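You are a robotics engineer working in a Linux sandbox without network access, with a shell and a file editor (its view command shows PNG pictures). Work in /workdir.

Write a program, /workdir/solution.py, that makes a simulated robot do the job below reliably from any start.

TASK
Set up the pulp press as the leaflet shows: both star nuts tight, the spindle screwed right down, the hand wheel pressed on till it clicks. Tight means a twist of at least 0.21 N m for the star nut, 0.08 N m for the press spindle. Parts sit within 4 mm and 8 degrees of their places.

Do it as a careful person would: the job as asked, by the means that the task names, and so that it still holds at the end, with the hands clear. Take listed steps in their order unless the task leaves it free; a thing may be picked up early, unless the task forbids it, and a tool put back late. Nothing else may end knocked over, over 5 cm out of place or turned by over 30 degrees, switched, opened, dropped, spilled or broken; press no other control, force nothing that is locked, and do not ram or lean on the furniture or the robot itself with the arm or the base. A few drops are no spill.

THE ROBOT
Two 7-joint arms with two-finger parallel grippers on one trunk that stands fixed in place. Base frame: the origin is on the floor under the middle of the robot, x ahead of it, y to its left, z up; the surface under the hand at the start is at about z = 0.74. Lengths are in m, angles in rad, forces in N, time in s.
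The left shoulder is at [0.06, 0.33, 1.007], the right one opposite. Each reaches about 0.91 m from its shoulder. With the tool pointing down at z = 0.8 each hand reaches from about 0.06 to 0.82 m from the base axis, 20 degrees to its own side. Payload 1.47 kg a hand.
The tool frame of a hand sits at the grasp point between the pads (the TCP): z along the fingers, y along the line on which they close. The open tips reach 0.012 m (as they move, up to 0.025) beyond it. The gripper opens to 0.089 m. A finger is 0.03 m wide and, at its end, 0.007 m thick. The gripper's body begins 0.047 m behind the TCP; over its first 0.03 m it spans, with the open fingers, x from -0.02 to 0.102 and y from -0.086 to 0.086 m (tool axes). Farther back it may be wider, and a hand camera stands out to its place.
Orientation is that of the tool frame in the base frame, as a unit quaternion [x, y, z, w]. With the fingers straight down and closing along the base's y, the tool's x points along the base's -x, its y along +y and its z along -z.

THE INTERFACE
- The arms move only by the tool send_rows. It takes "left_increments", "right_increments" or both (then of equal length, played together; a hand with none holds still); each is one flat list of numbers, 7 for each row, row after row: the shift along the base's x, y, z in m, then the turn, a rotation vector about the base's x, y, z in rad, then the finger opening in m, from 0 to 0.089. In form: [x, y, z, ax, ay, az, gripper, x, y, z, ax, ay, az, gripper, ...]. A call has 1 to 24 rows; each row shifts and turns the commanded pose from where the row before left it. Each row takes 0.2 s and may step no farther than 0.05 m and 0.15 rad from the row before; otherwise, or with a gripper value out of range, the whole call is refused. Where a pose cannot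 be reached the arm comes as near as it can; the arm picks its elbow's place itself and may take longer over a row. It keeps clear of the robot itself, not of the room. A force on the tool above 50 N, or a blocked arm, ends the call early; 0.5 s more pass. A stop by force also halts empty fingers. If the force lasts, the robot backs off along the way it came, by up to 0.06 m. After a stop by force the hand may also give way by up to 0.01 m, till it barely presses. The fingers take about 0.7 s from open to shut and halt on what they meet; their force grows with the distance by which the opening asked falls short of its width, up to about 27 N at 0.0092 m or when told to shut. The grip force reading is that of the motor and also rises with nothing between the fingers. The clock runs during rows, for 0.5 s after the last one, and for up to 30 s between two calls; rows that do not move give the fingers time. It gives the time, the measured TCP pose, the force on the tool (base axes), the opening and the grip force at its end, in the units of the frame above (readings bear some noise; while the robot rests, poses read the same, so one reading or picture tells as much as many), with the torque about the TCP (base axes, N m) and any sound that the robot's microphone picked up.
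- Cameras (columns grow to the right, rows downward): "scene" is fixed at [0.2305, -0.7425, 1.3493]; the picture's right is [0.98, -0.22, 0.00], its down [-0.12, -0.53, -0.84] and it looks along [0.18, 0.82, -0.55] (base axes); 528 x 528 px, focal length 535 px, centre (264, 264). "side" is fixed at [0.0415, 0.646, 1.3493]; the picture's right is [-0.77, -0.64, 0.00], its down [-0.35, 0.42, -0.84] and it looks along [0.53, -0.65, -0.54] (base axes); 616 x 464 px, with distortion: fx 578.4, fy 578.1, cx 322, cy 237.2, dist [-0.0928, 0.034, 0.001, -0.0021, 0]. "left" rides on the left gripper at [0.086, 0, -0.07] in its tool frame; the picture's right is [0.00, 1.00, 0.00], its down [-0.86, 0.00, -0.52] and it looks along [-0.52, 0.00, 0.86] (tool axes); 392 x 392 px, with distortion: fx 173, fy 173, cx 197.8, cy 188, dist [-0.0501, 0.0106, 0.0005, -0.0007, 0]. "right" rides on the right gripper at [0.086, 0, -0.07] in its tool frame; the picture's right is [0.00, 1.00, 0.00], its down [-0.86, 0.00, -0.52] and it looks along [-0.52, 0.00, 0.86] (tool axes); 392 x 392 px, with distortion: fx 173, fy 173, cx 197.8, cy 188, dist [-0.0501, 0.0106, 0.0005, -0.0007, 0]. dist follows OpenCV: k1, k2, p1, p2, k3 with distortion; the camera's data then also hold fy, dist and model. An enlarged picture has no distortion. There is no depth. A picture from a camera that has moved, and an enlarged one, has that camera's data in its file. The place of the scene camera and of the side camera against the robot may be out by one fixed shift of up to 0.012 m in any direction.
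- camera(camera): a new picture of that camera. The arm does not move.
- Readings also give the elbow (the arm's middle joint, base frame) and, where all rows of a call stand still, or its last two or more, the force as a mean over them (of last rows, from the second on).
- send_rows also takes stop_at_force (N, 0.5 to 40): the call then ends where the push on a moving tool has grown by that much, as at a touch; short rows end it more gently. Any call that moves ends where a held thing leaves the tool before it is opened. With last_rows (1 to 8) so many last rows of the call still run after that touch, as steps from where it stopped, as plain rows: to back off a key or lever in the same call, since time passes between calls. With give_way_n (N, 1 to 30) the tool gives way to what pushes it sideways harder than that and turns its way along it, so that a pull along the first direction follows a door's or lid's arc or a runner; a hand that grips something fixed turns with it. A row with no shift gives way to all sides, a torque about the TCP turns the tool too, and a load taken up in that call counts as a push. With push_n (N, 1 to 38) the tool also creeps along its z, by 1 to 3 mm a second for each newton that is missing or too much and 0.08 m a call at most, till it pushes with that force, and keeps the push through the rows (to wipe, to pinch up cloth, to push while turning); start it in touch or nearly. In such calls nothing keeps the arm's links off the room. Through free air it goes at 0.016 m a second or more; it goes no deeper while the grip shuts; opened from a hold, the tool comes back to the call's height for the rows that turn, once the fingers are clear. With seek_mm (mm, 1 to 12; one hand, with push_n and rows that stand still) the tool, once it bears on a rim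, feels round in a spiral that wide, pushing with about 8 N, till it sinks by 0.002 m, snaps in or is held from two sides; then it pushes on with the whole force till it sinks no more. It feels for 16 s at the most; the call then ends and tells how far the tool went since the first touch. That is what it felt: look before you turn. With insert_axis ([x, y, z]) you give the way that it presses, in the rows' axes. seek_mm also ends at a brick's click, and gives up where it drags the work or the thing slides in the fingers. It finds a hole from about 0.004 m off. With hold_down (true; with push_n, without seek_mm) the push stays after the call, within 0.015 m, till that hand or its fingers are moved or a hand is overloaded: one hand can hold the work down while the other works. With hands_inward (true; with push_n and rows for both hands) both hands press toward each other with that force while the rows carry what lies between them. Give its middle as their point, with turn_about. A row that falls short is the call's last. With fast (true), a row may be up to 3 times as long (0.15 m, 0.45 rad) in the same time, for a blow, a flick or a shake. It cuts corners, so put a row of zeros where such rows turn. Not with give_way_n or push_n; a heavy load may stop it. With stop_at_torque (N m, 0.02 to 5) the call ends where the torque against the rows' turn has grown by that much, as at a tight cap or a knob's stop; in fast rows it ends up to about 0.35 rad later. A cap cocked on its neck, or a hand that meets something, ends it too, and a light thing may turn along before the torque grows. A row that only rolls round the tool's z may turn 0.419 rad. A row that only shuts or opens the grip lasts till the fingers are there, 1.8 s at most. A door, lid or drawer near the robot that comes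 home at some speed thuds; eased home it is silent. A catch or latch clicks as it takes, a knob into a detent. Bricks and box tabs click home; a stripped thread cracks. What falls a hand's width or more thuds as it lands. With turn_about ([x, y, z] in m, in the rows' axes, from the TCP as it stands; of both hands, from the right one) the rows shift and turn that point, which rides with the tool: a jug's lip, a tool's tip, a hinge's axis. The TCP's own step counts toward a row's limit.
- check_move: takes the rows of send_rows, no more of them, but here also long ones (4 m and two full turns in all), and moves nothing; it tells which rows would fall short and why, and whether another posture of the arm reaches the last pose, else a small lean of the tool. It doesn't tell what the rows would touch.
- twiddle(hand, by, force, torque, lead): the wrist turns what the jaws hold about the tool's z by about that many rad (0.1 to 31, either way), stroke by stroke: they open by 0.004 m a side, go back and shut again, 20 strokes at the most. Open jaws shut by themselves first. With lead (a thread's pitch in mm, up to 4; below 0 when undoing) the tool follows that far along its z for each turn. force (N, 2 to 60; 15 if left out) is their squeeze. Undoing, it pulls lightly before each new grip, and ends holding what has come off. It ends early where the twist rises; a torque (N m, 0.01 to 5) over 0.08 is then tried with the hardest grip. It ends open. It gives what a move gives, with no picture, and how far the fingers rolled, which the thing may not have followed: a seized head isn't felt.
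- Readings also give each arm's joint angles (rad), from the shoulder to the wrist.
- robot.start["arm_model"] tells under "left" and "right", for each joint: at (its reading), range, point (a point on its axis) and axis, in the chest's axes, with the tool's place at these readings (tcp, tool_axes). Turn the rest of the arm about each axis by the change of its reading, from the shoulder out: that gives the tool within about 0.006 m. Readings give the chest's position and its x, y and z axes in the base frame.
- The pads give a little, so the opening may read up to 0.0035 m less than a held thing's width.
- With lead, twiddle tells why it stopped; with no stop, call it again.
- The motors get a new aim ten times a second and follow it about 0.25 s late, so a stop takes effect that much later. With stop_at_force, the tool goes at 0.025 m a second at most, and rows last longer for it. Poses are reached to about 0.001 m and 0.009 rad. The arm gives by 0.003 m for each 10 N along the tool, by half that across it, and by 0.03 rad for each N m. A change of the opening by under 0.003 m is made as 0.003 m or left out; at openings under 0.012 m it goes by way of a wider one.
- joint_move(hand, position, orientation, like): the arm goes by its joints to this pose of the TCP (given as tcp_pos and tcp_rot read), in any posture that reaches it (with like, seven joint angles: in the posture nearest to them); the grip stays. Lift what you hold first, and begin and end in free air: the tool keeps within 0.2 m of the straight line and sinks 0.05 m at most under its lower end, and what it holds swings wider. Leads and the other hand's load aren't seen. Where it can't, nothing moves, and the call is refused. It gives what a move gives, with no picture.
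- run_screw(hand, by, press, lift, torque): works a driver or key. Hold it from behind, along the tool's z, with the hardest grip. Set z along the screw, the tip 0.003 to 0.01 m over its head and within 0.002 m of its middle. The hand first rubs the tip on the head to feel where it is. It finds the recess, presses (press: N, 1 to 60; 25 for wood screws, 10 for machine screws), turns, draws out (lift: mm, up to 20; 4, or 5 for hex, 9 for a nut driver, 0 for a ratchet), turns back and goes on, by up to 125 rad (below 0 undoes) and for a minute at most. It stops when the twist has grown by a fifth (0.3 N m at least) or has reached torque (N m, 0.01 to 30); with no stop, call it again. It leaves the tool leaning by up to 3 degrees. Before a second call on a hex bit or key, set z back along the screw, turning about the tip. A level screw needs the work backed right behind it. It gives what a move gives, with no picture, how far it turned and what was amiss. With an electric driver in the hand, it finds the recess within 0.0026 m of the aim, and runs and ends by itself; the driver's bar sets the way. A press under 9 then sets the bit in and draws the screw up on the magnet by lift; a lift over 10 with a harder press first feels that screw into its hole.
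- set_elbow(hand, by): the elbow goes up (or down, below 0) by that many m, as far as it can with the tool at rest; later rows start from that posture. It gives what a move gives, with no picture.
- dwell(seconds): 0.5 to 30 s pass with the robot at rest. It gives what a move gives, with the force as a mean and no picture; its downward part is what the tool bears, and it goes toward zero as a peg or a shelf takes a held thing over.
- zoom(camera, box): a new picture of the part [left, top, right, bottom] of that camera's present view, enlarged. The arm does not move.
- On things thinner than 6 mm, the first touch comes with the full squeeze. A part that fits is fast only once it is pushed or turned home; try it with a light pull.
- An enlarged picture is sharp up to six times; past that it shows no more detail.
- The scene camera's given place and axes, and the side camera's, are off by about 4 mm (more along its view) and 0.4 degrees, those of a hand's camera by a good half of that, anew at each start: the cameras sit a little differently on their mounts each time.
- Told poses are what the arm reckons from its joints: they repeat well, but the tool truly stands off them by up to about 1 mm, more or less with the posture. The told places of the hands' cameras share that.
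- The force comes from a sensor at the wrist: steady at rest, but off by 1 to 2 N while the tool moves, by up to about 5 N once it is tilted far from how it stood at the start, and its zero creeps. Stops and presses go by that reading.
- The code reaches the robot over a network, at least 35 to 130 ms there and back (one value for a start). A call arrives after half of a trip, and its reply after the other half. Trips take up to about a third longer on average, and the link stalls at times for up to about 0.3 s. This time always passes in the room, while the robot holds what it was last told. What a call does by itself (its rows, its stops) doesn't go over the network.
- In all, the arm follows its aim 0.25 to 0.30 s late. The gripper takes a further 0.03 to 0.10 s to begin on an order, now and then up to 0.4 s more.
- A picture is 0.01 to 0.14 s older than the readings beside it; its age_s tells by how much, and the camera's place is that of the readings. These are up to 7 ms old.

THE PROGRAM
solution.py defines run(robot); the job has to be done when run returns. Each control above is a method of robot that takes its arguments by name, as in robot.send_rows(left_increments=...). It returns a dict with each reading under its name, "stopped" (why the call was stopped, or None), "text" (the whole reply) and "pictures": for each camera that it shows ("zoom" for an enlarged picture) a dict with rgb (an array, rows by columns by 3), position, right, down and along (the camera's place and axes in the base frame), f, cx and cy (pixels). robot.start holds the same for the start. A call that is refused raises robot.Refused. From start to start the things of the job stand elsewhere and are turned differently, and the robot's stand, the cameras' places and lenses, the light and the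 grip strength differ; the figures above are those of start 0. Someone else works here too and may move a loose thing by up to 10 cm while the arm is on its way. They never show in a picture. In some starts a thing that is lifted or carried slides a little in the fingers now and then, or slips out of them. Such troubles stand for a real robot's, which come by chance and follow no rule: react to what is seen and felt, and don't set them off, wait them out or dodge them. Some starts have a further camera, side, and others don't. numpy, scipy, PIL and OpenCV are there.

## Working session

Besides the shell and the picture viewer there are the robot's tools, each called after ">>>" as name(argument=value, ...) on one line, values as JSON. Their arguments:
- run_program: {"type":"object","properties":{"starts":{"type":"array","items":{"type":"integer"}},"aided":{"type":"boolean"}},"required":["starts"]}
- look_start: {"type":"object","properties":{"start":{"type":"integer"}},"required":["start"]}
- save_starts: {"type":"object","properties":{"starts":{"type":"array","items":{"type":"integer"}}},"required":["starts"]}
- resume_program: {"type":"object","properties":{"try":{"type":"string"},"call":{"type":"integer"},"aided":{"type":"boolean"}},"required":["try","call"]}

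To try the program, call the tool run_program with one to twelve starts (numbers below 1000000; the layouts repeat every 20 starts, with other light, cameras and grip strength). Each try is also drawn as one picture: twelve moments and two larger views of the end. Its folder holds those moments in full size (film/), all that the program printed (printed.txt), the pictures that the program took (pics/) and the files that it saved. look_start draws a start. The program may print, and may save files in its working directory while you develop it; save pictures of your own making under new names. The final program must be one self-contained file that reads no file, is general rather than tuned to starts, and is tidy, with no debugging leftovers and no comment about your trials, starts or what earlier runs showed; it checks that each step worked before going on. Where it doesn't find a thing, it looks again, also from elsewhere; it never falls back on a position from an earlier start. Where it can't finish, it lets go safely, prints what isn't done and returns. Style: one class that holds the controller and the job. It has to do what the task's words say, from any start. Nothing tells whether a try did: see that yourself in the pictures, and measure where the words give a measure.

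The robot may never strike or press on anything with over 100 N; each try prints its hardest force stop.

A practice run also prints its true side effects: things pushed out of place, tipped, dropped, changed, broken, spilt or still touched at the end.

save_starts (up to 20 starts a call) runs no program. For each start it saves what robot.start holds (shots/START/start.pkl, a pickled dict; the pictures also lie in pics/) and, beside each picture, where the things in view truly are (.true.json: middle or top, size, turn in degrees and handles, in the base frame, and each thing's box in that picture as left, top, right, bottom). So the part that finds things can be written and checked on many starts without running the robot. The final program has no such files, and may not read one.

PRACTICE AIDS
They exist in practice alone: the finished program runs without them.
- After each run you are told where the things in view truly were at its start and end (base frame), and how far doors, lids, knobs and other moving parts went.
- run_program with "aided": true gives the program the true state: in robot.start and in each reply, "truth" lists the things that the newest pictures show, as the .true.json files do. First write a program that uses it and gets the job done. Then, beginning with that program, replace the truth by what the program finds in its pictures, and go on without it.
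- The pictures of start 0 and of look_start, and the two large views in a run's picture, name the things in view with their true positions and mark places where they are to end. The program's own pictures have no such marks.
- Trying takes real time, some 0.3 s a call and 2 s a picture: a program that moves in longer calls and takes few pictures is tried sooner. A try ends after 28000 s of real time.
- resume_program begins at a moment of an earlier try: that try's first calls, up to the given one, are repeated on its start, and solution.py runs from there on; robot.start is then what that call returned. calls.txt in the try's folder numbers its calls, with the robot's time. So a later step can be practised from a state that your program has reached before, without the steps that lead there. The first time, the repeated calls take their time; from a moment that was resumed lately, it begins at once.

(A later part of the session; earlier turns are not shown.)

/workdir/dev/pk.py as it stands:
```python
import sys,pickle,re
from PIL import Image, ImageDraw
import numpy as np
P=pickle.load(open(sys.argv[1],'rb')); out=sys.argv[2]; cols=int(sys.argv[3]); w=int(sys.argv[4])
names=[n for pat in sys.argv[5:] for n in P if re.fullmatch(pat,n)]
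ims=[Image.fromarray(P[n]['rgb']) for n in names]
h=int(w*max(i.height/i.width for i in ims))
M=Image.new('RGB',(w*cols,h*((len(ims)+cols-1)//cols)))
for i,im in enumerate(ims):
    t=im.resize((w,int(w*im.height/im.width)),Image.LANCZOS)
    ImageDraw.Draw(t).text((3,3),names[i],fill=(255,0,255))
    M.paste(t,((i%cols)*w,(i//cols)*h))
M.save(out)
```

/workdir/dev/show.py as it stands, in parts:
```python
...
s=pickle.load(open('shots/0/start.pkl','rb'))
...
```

>>> resume_program(try="009_start0", call=307, aided=true)

```text
start 0: the program ran to its end; ended at 976 s after 219 calls; force stops 0; side effects: none; picture: runs/011_start0/film.png
truly, at the start (base frame, m): press stand middle [0.484, 0.02, 0.824], turned -90.0 degrees; catch cup middle [0.387, 0.249, 0.76], turned -96.0 degrees; spouted pan middle [0.645, 0.209, 0.752], turned -96.0 degrees; pulp basket middle [0.501, 0.242, 0.77], turned -85.0 degrees; pressing plate middle [0.361, 0.164, 0.755], turned -86.0 degrees; press column middle [0.61, -0.128, 0.793], turned -90.0 degrees; press column middle [0.55, -0.128, 0.793], turned -90.0 degrees; press beam middle [0.347, -0.065, 0.749], turned 92.0 degrees; star nut middle [0.425, -0.11, 0.749], turned 92.0 degrees; star nut middle [0.353, -0.228, 0.749], turned -113.0 degrees; press spindle middle [0.486, -0.166, 0.755], turned -119.0 degrees; hand wheel middle [0.475, -0.265, 0.748], turned 28.0 degrees; kale shot bottle middle [0.43, -0.345, 0.78], turned -95.0 degrees; peg board middle [0.55, -0.128, 0.76], turned -90.0 degrees; ginger shot bottle middle [0.51, -0.345, 0.78], turned -85.0 degrees; beet shot bottle middle [0.59, -0.345, 0.78], turned -75.0 degrees
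truly, at the end (base frame, m): press stand middle [0.484, 0.02, 0.824], turned -90.0 degrees; catch cup middle [0.427, 0.02, 0.765], turned -116.0 degrees; spouted pan middle [0.499, 0.02, 0.802], turned -89.0 degrees; pulp basket middle [0.513, 0.019, 0.824], turned -85.0 degrees; pressing plate middle [0.514, 0.019, 0.849], turned -86.0 degrees; press column middle [0.513, 0.093, 0.833], turned -90.0 degrees; press column middle [0.513, -0.052, 0.833], turned -90.0 degrees; press beam middle [0.513, 0.02, 0.885], turned 90.0 degrees; star nut middle [0.513, -0.053, 0.901], turned 57.0 degrees; star nut middle [0.513, 0.093, 0.901], turned -50.0 degrees; press spindle middle [0.513, 0.02, 0.898], turned -135.0 degrees; hand wheel middle [0.513, 0.02, 0.927], turned 23.0 degrees; peg board middle [0.547, -0.131, 0.76], turned -90.0 degrees; ginger shot bottle middle [0.51, -0.345, 0.78], turned -85.0 degrees; beet shot bottle middle [0.59, -0.345, 0.78], turned -75.0 degrees; kale shot bottle middle [0.43, -0.345, 0.78], turned -95.0 degrees
nut 0.901 96.0
yaw 2.2 Tz [0.11, -0.07, -0.05, 0.12] mean 0.03 sd [0.3, 0.07] 0.0307 27.0 nut 0.901 92.0
yaw -1.9 Tz [0.16, 0.11, -0.16, 0.17] mean 0.07 sd [0.32, 0.11] 0.0307 27.0 nut 0.901 88.0
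yaw -5.7 Tz [-0.19, -0.21, -0.09, 0.21] mean -0.07 sd [0.23, 0.14] 0.0307 27.6 nut 0.901 85.0
yaw -9.8 Tz [-0.16, 0.15, 0.24, -0.12] mean 0.03 sd [0.3, 0.16] 0.0307 26.7 nut 0.901 81.0
yaw -13.9 Tz [-0.09, -0.08, 0.24, 0.27] mean 0.09 sd [0.21, 0.21] 0.0307 26.6 nut 0.901 77.0
yaw -17.9 Tz [0.34, 0.18, 0.07, 0.05] mean 0.16 sd [0.11, 0.02] 0.0307 26.9 nut 0.901 73.0
yaw -21.8 Tz [0.09, 0.33, 0.25, 0.07] mean 0.18 sd [0.35, 0.21] 0.0313 27.1 nut 0.901 70.0
yaw -25.9 Tz [0.11, 0.03, 0.19, 0.17] mean 0.12 sd [0.29, 0.26] 0.0313 26.9 nut 0.901 67.0
yaw -29.9 Tz [0.41, 0.1, 0.16, 0.28] mean 0.24 sd [0.28, 0.24] 0.0313 26.8 nut 0.901 64.0
yaw -33.8 Tz [0.25, 0.11, 0.15, 0.25] mean 0.19 sd [0.17, 0.19] 0.0313 26.8 nut 0.901 61.0
yaw -37.8 Tz [0.32, 0.09, 0.05, 0.16] mean 0.15 sd [0.18, 0.16] 0.0316 27.3 nut 0.901 60.0
yaw -41.8 Tz [0.24, 0.01, 0.21, -0.02] mean 0.11 sd [0.1, 0.2] 0.0316 26.7 nut 0.901 60.0
 nut 0.901 60.0
yaw -32.5 Tz [0.19, 0.32, 0.21, 0.09] mean 0.20 sd [0.32, 0.21] 0.0313 27.1 nut 0.901 60.0
yaw -35.5 Tz [0.28, 0.25, 0.17, 0.25] mean 0.24 sd [0.05, 0.06] 0.0313 27.5 nut 0.901 59.0
yaw -38.4 Tz [0.2, 0.23, 0.08, 0.17] mean 0.17 sd [0.23, 0.25] 0.0316 27.5 nut 0.901 59.0
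yaw -41.4 Tz [0.14, 0.25, 0.05, 0.16] mean 0.15 sd [0.21, 0.25] 0.0316 26.8 nut 0.901 59.0
yaw -44.2 Tz [0.13, 0.04, 0.16, 0.13] mean 0.12 sd [0.07, 0.06] 0.0316 26.9 nut 0.901 58.0
 nut 0.901 58.0
yaw -30.7 Tz [0.1, 0.02, 0.12, 0.03] mean 0.07 sd [0.16, 0.07] 0.0307 16.9 nut 0.901 58.0
yaw -33.4 Tz [0.08, 0.14, 0.13, 0.17] mean 0.13 sd [0.14, 0.16] 0.0307 16.9 nut 0.901 58.0
yaw -36.0 Tz [0.27, 0.13, 0.13, 0.12] mean 0.16 sd [0.14, 0.15] 0.0313 17.0 nut 0.901 58.0
yaw -39.3 Tz [0.22, 0.16, 0.06, 0.11] mean 0.14 sd [0.13, 0.12] 0.0316 16.3 nut 0.901 58.0
yaw -41.9 Tz [0.24, 0.18, 0.14, 0.12] mean 0.17 sd [0.07, 0.06] 0.0316 16.4 nut 0.901 58.0
tw t 969.4 [0.5129, -0.0522, 0.9184] F [-0.1, 0.7, 0.0] T [-0.08, -0.02, -0.02] w 0.0468 q [0.56, 0.25, -0.01, 1.87, -0.0, 1.02, -1.47] STOP ['fingers rolled: 0.681', 'strokes: 2', 'stopped: the twist at the wrist rose to the torque asked for']
 nut 0.901 57.0
tw t 975.7 [0.5146, -0.0521, 0.9181] F [0.1, 0.4, 0.0] T [-0.03, 0.02, -0.01] w 0.0459 q [0.54, 0.26, 0.01, 1.86, -0.0, 1.02, -0.47]  ['fingers rolled: 0.995', 'strokes: 1']
 nut 0.901 57.0
```

```bash
cd /workdir; cat runs/011_start0/printed.txt | cut -c1-300
```

```text
yaw -12.2 Tz [0.09, -0.17, -0.15, -0.02] mean -0.06 sd [0.25, 0.17] 0.0307 26.9 nut 0.901 78.0
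yaw -6.7 Tz [-0.02, 0.1, -0.04, -0.19] mean -0.04 sd [0.04, 0.07] 0.0307 27.1 nut 0.901 83.0
yaw -0.9 Tz [0.15, -0.15, -0.04, 0.15] mean 0.03 sd [0.33, 0.08] 0.0307 26.8 nut 0.901 89.0
yaw 4.9 Tz [0.01, 0.06, 0.09, -0.12] mean 0.01 sd [0.32, 0.09] 0.0307 27.2 nut 0.901 95.0
yaw 10.6 Tz [0.02, 0.05, -0.02, -0.03] mean 0.01 sd [0.06, 0.07] 0.0307 27.3 nut 0.901 101.0
yaw 16.1 Tz [0.0, -0.02, -0.02, -0.02] mean -0.01 sd [0.02, 0.05] 0.0307 27.2 nut 0.901 106.0
yaw 21.9 Tz [-0.01, -0.02, -0.01, -0.01] mean -0.01 sd [0.02, 0.01] 0.0307 27.3 nut 0.901 112.0
yaw 18.1 Tz [0.01, 0.01, 0.01, 0.01] mean 0.01 sd [0.01, 0.01] 0.0307 27.3 nut 0.901 108.0
yaw 14.0 Tz [0.04, -0.01, -0.01, -0.04] mean -0.01 sd [0.03, 0.04] 0.0307 26.8 nut 0.901 104.0
yaw 10.2 Tz [-0.05, -0.03, 0.04, -0.05] mean -0.02 sd [0.16, 0.13] 0.0307 27.1 nut 0.901 100.0
yaw 6.3 Tz [0.05, 0.05, 0.04, 0.03] mean 0.04 sd [0.02, 0.01] 0.0307 26.7 nut 0.901 96.0
yaw 2.2 Tz [0.11, -0.07, -0.05, 0.12] mean 0.03 sd [0.3, 0.07] 0.0307 27.0 nut 0.901 92.0
yaw -1.9 Tz [0.16, 0.11, -0.16, 0.17] mean 0.07 sd [0.32, 0.11] 0.0307 27.0 nut 0.901 88.0
yaw -5.7 Tz [-0.19, -0.21, -0.09, 0.21] mean -0.07 sd [0.23, 0.14] 0.0307 27.6 nut 0.901 85.0
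yaw -9.8 Tz [-0.16, 0.15, 0.24, -0.12] mean 0.03 sd [0.3, 0.16] 0.0307 26.7 nut 0.901 81.0
yaw -13.9 Tz [-0.09, -0.08, 0.24, 0.27] mean 0.09 sd [0.21, 0.21] 0.0307 26.6 nut 0.901 77.0
yaw -17.9 Tz [0.34, 0.18, 0.07, 0.05] mean 0.16 sd [0.11, 0.02] 0.0307 26.9 nut 0.901 73.0
yaw -21.8 Tz [0.09, 0.33, 0.25, 0.07] mean 0.18 sd [0.35, 0.21] 0.0313 27.1 nut 0.901 70.0
yaw -25.9 Tz [0.11, 0.03, 0.19, 0.17] mean 0.12 sd [0.29, 0.26] 0.0313 26.9 nut 0.901 67.0
yaw -29.9 Tz [0.41, 0.1, 0.16, 0.28] mean 0.24 sd [0.28, 0.24] 0.0313 26.8 nut 0.901 64.0
yaw -33.8 Tz [0.25, 0.11, 0.15, 0.25] mean 0.19 sd [0.17, 0.19] 0.0313 26.8 nut 0.901 61.0
yaw -37.8 Tz [0.32, 0.09, 0.05, 0.16] mean 0.15 sd [0.18, 0.16] 0.0316 27.3 nut 0.901 60.0
yaw -41.8 Tz [0.24, 0.01, 0.21, -0.02] mean 0.11 sd [0.1, 0.2] 0.0316 26.7 nut 0.901 60.0
 nut 0.901 60.0
yaw -32.5 Tz [0.19, 0.32, 0.21, 0.09] mean 0.20 sd [0.32, 0.21] 0.0313 27.1 nut 0.901 60.0
yaw -35.5 Tz [0.28, 0.25, 0.17, 0.25] mean 0.24 sd [0.05, 0.06] 0.0313 27.5 nut 0.901 59.0
yaw -38.4 Tz [0.2, 0.23, 0.08, 0.17] mean 0.17 sd [0.23, 0.25] 0.0316 27.5 nut 0.901 59.0
yaw -41.4 Tz [0.14, 0.25, 0.05, 0.16] mean 0.15 sd [0.21, 0.25] 0.0316 26.8 nut 0.901 59.0
yaw -44.2 Tz [0.13, 0.04, 0.16, 0.13] mean 0.12 sd [0.07, 0.06] 0.0316 26.9 nut 0.901 58.0
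 nut 0.901 58.0
yaw -30.7 Tz [0.1, 0.02, 0.12, 0.03] mean 0.07 sd [0.16, 0.07] 0.0307 16.9 nut 0.901 58.0
yaw -33.4 Tz [0.08, 0.14, 0.13, 0.17] mean 0.13 sd [0.14, 0.16] 0.0307 16.9 nut 0.901 58.0
yaw -36.0 Tz [0.27, 0.13, 0.13, 0.12] mean 0.16 sd [0.14, 0.15] 0.0313 17.0 nut 0.901 58.0
yaw -39.3 Tz [0.22, 0.16, 0.06, 0.11] mean 0.14 sd [0.13, 0.12] 0.0316 16.3 nut 0.901 58.0
yaw -41.9 Tz [0.24, 0.18, 0.14, 0.12] mean 0.17 sd [0.07, 0.06] 0.0316 16.4 nut 0.901 58.0
tw t 969.4 [0.5129, -0.0522, 0.9184] F [-0.1, 0.7, 0.0] T [-0.08, -0.02, -0.02] w 0.0468 q [0.56, 0.25, -0.01, 1.87, -0.0, 1.02, -1.47] STOP ['fingers rolled: 0.681', 'strokes: 2', 'stopped: the twist at the wrist rose to the torque asked for']
 nut 0.901 57.0
tw t 975.7 [0.5146, -0.0521, 0.9181] F [0.1, 0.4, 0.0] T [-0.03, 0.02, -0.01] w 0.0459 q [0.54, 0.26, 0.01, 1.86, -0.0, 1.02, -0.47]  ['fingers rolled: 0.995', 'strokes: 1']
 nut 0.901 57.0
```

```bash
cd /workdir
cat dev/show.py | head -40; cat dev/rect.py; cat > dev/lay.py <<'E'
import json,glob,numpy as np,cv2
def truth(n):
    out=[]
    for f in sorted(glob.glob(f'/workdir/shots/{n}/pics/*.true.json')):
        d=json.load(open(f))
        for t in (d if isinstance(d,list) else d['things']):
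            if not any(o['name']==t['name'] and np.hypot(*(np.array(o['centre'][:2])-t['centre'][:2]))<0.005 for o in out): out.append(t)
    return out
if __name__=='__main__':
    ims=[];K=420
    for n in range(20):
        im=np.full((int(0.78*K),int(0.95*K),3),255,np.uint8)
        P=lambda x,y:(int((0.45-y)*K),int((0.95-x)*K))
        for sy in(.33,-.33): cv2.circle(im,P(.06,sy),int(.70*K),(255,200,200),1)
        for t in truth(n):
            c=np.array(t['centre']);a=np.radians(t['yaw']);ex=np.array([np.cos(a),np.sin(a)]);ey=np.array([-ex[1],ex[0]]);s=t['size'];nm=t['name']
            col={'press stand':(0,120,0),'press beam':(0,180,0),'hand wheel':(0,0,255),'star nut':(0,0,0),'press spindle':(0,170,220),'peg board':(40,90,150),'press column':(255,0,0)}.get(nm,(140,140,140))
            if nm=='press spindle' and t['tilt']>30:
                cv2.line(im,P(*(c[:2]+.033*ey)),P(*(c[:2]-.033*ey)),col,2); cv2.line(im,P(*(c[:2]+.013*ey+.014*ex)),P(*(c[:2]+.013*ey-.014*ex)),col,4)
            elif nm in('catch cup','pulp basket','pressing plate','press column','star nut','hand wheel','press spindle'): cv2.circle(im,P(*c[:2]),int(s[0]/2*K),col,1,cv2.LINE_AA)
            elif nm=='spouted pan': o=c[:2]+.015*ey; cv2.circle(im,P(*o),int(.052*K),col,1,cv2.LINE_AA); cv2.line(im,P(*o),P(*(o-.082*ey)),col,2)
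            elif nm=='press stand':
                o=c[:2]+.029*ey; cv2.polylines(im,[np.array([P(*(o+i*.09*ex+j*.058*ey)) for i,j in((1,1),(1,-1),(-1,-1),(-1,1))])],1,col,1,cv2.LINE_AA); cv2.circle(im,P(*(o-.0857*ey)),int(.029*K),col,1)
            else: cv2.polylines(im,[np.array([P(*(c[:2]+i*s[0]/2*ex+j*s[1]/2*ey)) for i,j in((1,1),(1,-1),(-1,-1),(-1,1))])],1,col,1,cv2.LINE_AA)
        cv2.putText(im,str(n),(3,20),0,.7,(255,0,255),2); cv2.rectangle(im,(0,0),im.shape[1::-1],(0,0,0),1); ims.append(im)
    cv2.imwrite('/workdir/dev/a.png',np.vstack([np.hstack(ims[i:i+4]) for i in range(0,20,4)]))
E
python3 dev/lay.py
```

```text
import pickle,json,glob,sys
import numpy as np
s=pickle.load(open('shots/0/start.pkl','rb'))
for k,v in s.items():
    if k=='pictures':
        for c,p in v.items(): print(c,{a:(b.shape if a=='rgb' else b) for a,b in p.items()})
    else: print(k,repr(v))
for i in range(20):
    T={}
    for f in glob.glob(f'shots/{i}/pics/*.true.json'):
        for t in json.load(open(f))['things']:
            T[(t['name'],tuple(t['centre']))]=t
    print('---',i)
    for k in sorted(T):
        t=T[k]
        if 'bottle' in t['name'] and i>1: continue
        print('  ',t['name'],t['centre'],t['size'],t['yaw'],t['tilt'],t['foot_top_z'],{a:b for a,b in t.items() if a not in('name','centre','size','yaw','tilt','foot_top_z','box')} or '')
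import sys; sys.path.insert(0,'/workdir/dev')
from base import *
def rect(p,c,half,n=500,yaw=0,grid=0.01,ax=None):
    g=(np.arange(n)-n/2)/(n/2)*half
    u,v=np.meshgrid(g,-g)
    ex=np.array([np.cos(yaw),np.sin(yaw),0]); ey=np.array([-np.sin(yaw),np.cos(yaw),0])
    if ax is not None: ex,ey=ax
    X=np.array(c)+u.reshape(-1,1)*ex+v.reshape(-1,1)*ey
    uv=(project(p,X)-0.5).astype(np.float32).reshape(n,n,2)
    im=cv2.remap(p['rgb'],uv[...,0],uv[...,1],cv2.INTER_CUBIC)
    if grid:
        o=im.copy()
        for k in range(-int(half/grid),int(half/grid)+1):
            q=int(round(n/2+k*grid/half*n/2)); col=(255,255,0) if k==0 else (255,0,255) if k%5==0 else (255,255,255)
            cv2.line(o,(q,0),(q,n),col,1); cv2.line(o,(0,q),(n,q),col,1)
        im=cv2.addWeighted(im,0.7,o,0.3,0)
    return im
def tile(ims,cols,out):
    h=max(i.shape[0] for i in ims); w=max(i.shape[1] for i in ims)
    M=np.zeros((h*((len(ims)+cols-1)//cols),w*cols,3),np.uint8)
    for k,i in enumerate(ims): M[k//cols*h:k//cols*h+i.shape[0],k%cols*w:k%cols*w+i.shape[1]]=i
    cv2.imwrite(out,M[...,::-1])
```

View /workdir/dev/a.png

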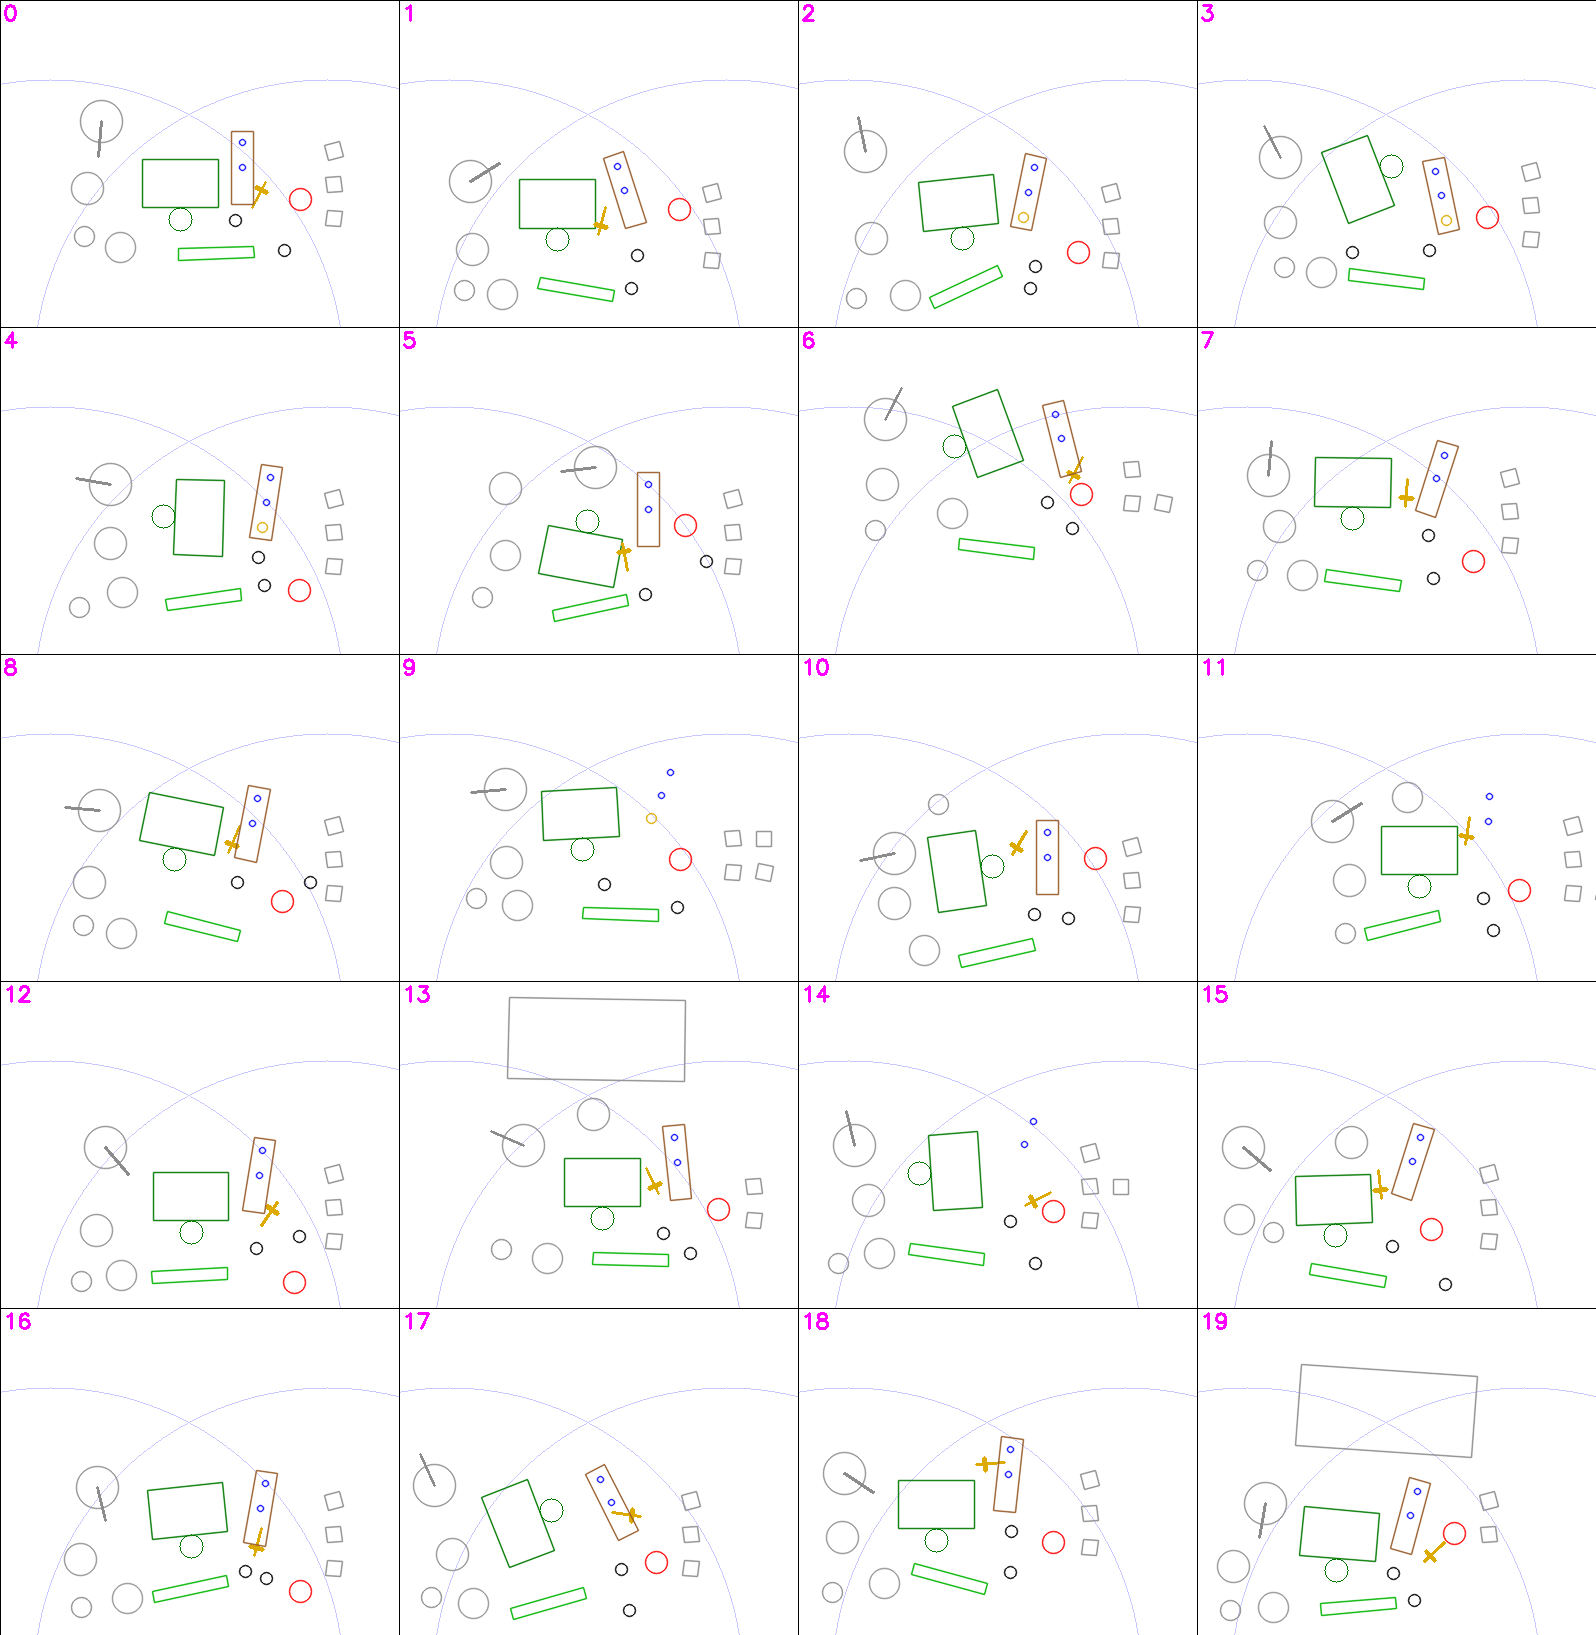

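View /workdir/dev/m_right.png

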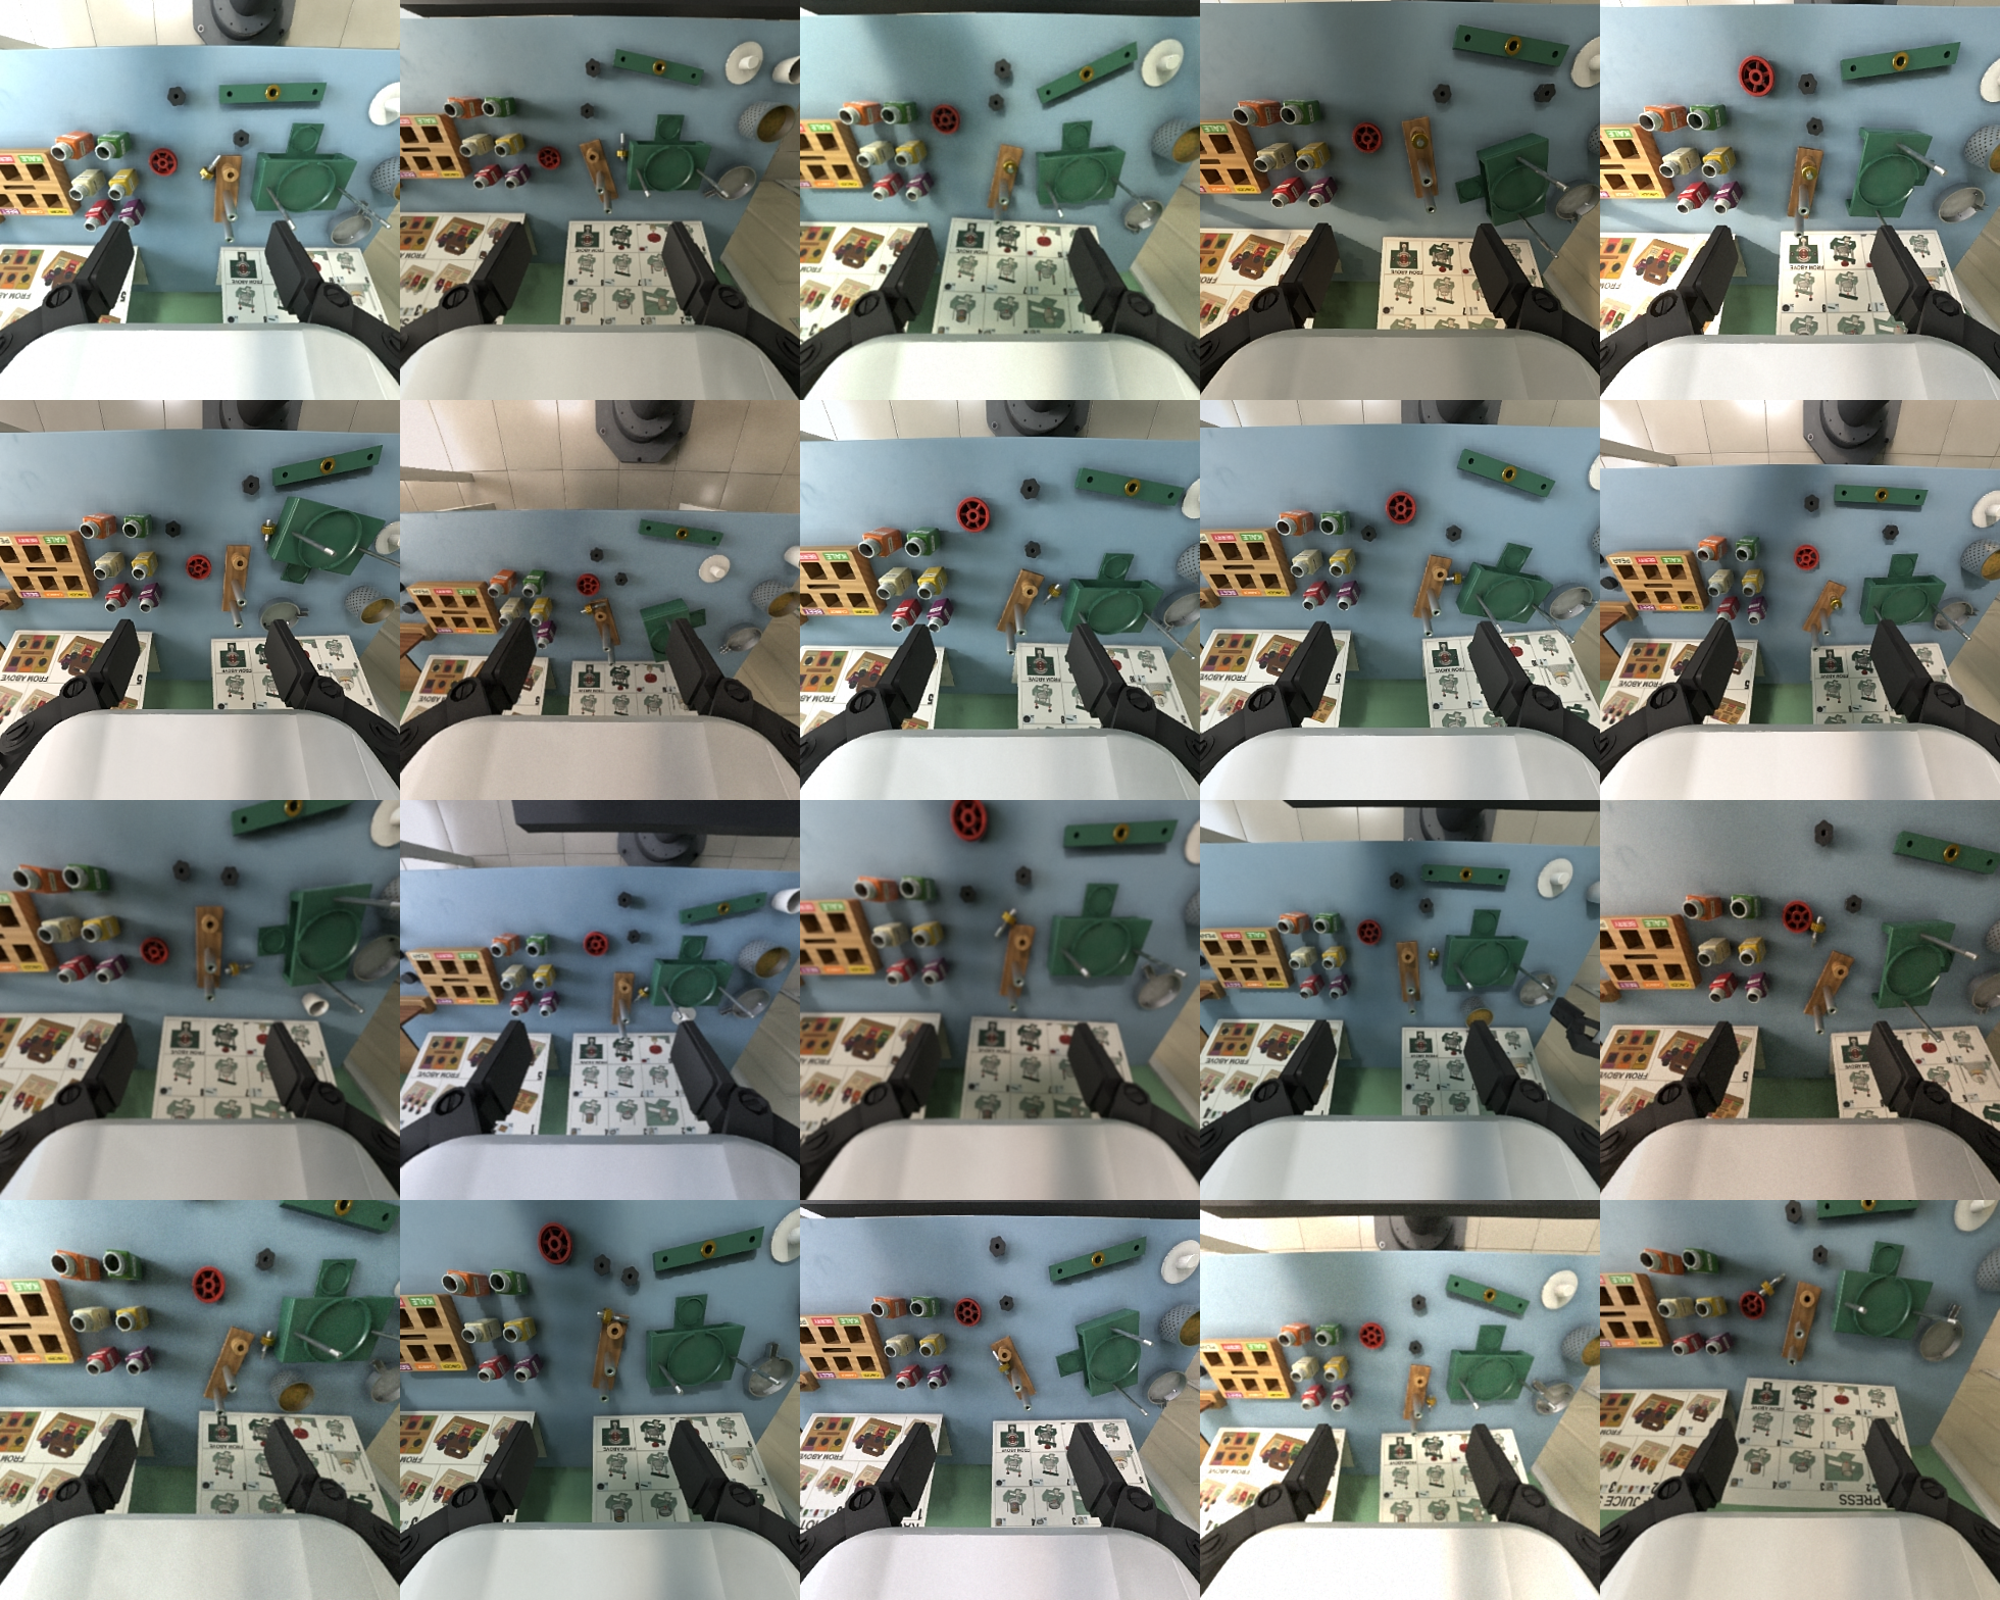

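```bash
cd /workdir; python3 - <<'E'
import pickle,numpy as np
np.set_printoptions(precision=4,suppress=True,linewidth=170)
P=pickle.load(open('runs/003_start0/pics.pkl','rb')); print(list(P))
s=pickle.load(open('shots/0/start.pkl','rb'))
print(s['arm_model']['right']); print([k for k in s]); print({k:v for k,v in s['pictures']['right'].items() if k!='rgb'})
for n in range(20):
    s=pickle.load(open(f'shots/{n}/start.pkl','rb')); print(n,s['left_tcp_pos'],s['right_tcp_pos'],s['chest position'] if 'chest position' in s else '',[round(s['pictures'][c][k],1) for c in('left','right') for k in('f','cx','cy')])
E
python3 dev/pk.py runs/003_start0/pics.pkl dev/a.png 4 400 'grip.*'
```

```text
['L0', 'stand0', 'rodA0', 'rodB0', 'ring0', 'tab0', 'grip0', 'L1', 'stand1', 'rodA1', 'rodB1', 'ring1', 'tab1', 'grip1', 'L2', 'stand2', 'rodA2', 'rodB2', 'ring2', 'tab2', 'grip2', 'L3', 'stand3', 'rodA3', 'rodB3', 'ring3', 'tab3', 'grip3', 'pan0', 'basket0', 'cup0', 'plate0', 'pan1', 'basket1', 'cup1', 'plate1', 'R0', 'beam0', 'bush0', 'nut0', 'spindle0', 'wheel0', 'peg0', 'col0', 'R1', 'beam1', 'bush1', 'nut1', 'spindle1', 'wheel1', 'peg1', 'col1', 'R2', 'beam2', 'bush2', 'nut2', 'spindle2', 'wheel2', 'peg2', 'col2']
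{'at': [1.41791, -0.49759, -0.86359, 2.16892, -0.38153, 1.32924, -2.42636], 'range': [[-3.05433, 3.05433], [-2.02458, 2.05949], [-3.05433, 3.05433], [-0.05236, 3.15905], [-3.05433, 3.05433], [-1.65806, 3.10669], [-3.05433, 3.05433]], 'point': [[0.06, -0.33, 0.0], [0.06, -0.33, 0.0], [0.0387, -0.4682, 0.2575], [0.0827, -0.4447, 0.2737], [0.3659, -0.2374, 0.2618], [0.3659, -0.2374, 0.2618], [0.4233, -0.1875, 0.1649]], 'axis': [[0.0, 0.0, 1.0], [-0.9883, 0.1523, 0.0], [-0.0727, -0.4718, 0.8787], [-0.5403, 0.7592, 0.3629], [0.7337, 0.6362, -0.2386], [-0.6549, 0.7557, 0.0013], [-0.0004, 0.0014, -1.0]], 'slides': [False, False, False, False, False, False, False], 'tcp': [0.4233, -0.1873, 0.0151], 'tool_axes': [[-1.0, 0.0012, 0.0004], [0.0012, 1.0, 0.0014], [-0.0004, 0.0014, -1.0]]}
['stopped', 'text', 'time_s', 'left_tcp_pos', 'left_tcp_rot', 'left_force', 'left_wrist_torque', 'left_gripper_width', 'left_finger_force', 'left_joint angles', 'left_elbow', 'right_tcp_pos', 'right_tcp_rot', 'right_force', 'right_wrist_torque', 'right_gripper_width', 'right_finger_force', 'right_joint angles', 'right_elbow', 'chest position', 'chest axes', 'pictures', 'arm_model']
{'position': array([ 0.3385, -0.1867,  1.0923]), 'right': array([0.0006, 1.    , 0.002 ]), 'down': array([ 0.8562, -0.0016,  0.5166]), 'along': array([ 0.5167,  0.0014, -0.8562]), 'f': 173.0, 'cx': 197.8, 'cy': 188.0, 'fy': 173.0, 'dist': array([-0.0501,  0.0106,  0.0005, -0.0007,  0.    ]), 'model': 'radial', 'age_s': 0.054}
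0 [0.4345, 0.1591, 1.0148] [0.4233, -0.187, 1.022] [0.0003, 0.0001, 1.0071] [173.0, 197.8, 188.0, 173.0, 197.8, 188.0]
1 [0.3852, 0.2555, 1.0785] [0.3816, -0.0887, 1.1011] [0.0, -0.0002, 1.0071] [173.0, 197.8, 188.0, 173.0, 197.8, 188.0]
2 [0.4042, 0.226, 1.0993] [0.3778, -0.1034, 1.0638] [0.0001, -0.0002, 1.0069] [173.0, 197.8, 188.0, 173.0, 197.8, 188.0]
3 [0.4029, 0.2267, 1.0744] [0.4297, -0.1722, 1.0301] [-0.0002, -0.0001, 1.0069] [173.0, 197.8, 188.0, 173.0, 197.8, 188.0]
4 [0.4261, 0.1801, 1.0725] [0.4234, -0.1858, 1.0218] [0.0, 0.0, 1.0069] [173.0, 197.8, 188.0, 173.0, 197.8, 188.0]
5 [0.4329, 0.1631, 1.0058] [0.4049, -0.224, 1.0467] [0.0, -0.0003, 1.0069] [173.0, 197.8, 188.0, 173.0, 197.8, 188.0]
6 [0.4166, 0.2018, 1.0169] [0.4216, -0.1915, 1.0603] [0.0001, 0.0, 1.007] [173.0, 197.8, 188.0, 173.0, 197.8, 188.0]
7 [0.4225, 0.1895, 1.0452] [0.4344, -0.1595, 1.013] [0.0001, 0.0001, 1.0071] [173.0, 197.8, 188.0, 173.0, 197.8, 188.0]
8 [0.4301, 0.171, 1.0577] [0.407, -0.221, 1.0526] [0.0002, -0.0001, 1.0069] [173.0, 197.8, 188.0, 173.0, 197.8, 188.0]
9 [0.3624, 0.1485, 1.0899] [0.4014, -0.2306, 1.0691] [0.0001, -0.0001, 1.0071] [173.0, 197.8, 188.0, 173.0, 197.8, 188.0]
10 [0.4084, 0.2177, 1.056] [0.4332, -0.1615, 1.0372] [-0.0001, 0.0001, 1.0068] [173.0, 197.8, 188.0, 173.0, 197.8, 188.0]
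11 [0.3878, 0.0572, 1.0516] [0.3491, -0.3043, 1.101] [0.0001, -0.0002, 1.007] [173.0, 197.8, 188.0, 173.0, 197.8, 188.0]
12 [0.3726, 0.1216, 1.1017] [0.4186, -0.1972, 1.0563] [0.0001, 0.0001, 1.0069] [173.0, 197.8, 188.0, 173.0, 197.8, 188.0]
13 [0.4606, 0.0458, 0.9842] [0.399, -0.2333, 1.1074] [-0.0, -0.0, 1.0071] [173.0, 197.8, 188.0, 173.0, 197.8, 188.0]
14 [0.3522, 0.1717, 1.0934] [0.4383, -0.1485, 1.037] [0.0, 0.0, 1.0071] [173.0, 197.8, 188.0, 173.0, 197.8, 188.0]
15 [0.4071, 0.2198, 1.0396] [0.4459, -0.1211, 1.0396] [-0.0, 0.0001, 1.007] [173.0, 197.8, 188.0, 173.0, 197.8, 188.0]
16 [0.4485, 0.1179, 1.0498] [0.4244, -0.1853, 1.058] [-0.0001, 0.0001, 1.0072] [173.0, 197.8, 188.0, 173.0, 197.8, 188.0]
17 [0.4003, 0.361, 1.0823] [0.381, -0.0903, 1.0981] [0.0002, -0.0001, 1.0071] [173.0, 197.8, 188.0, 173.0, 197.8, 188.0]
18 [0.3928, 0.2453, 1.1138] [0.3819, -0.0895, 1.088] [-0.0, 0.0, 1.007] [173.0, 197.8, 188.0, 173.0, 197.8, 188.0]
19 [0.4456, 0.3263, 1.01] [0.4593, -0.053, 1.1096] [0.0001, -0.0, 1.0068] [173.0, 197.8, 188.0, 173.0, 197.8, 188.0]
```

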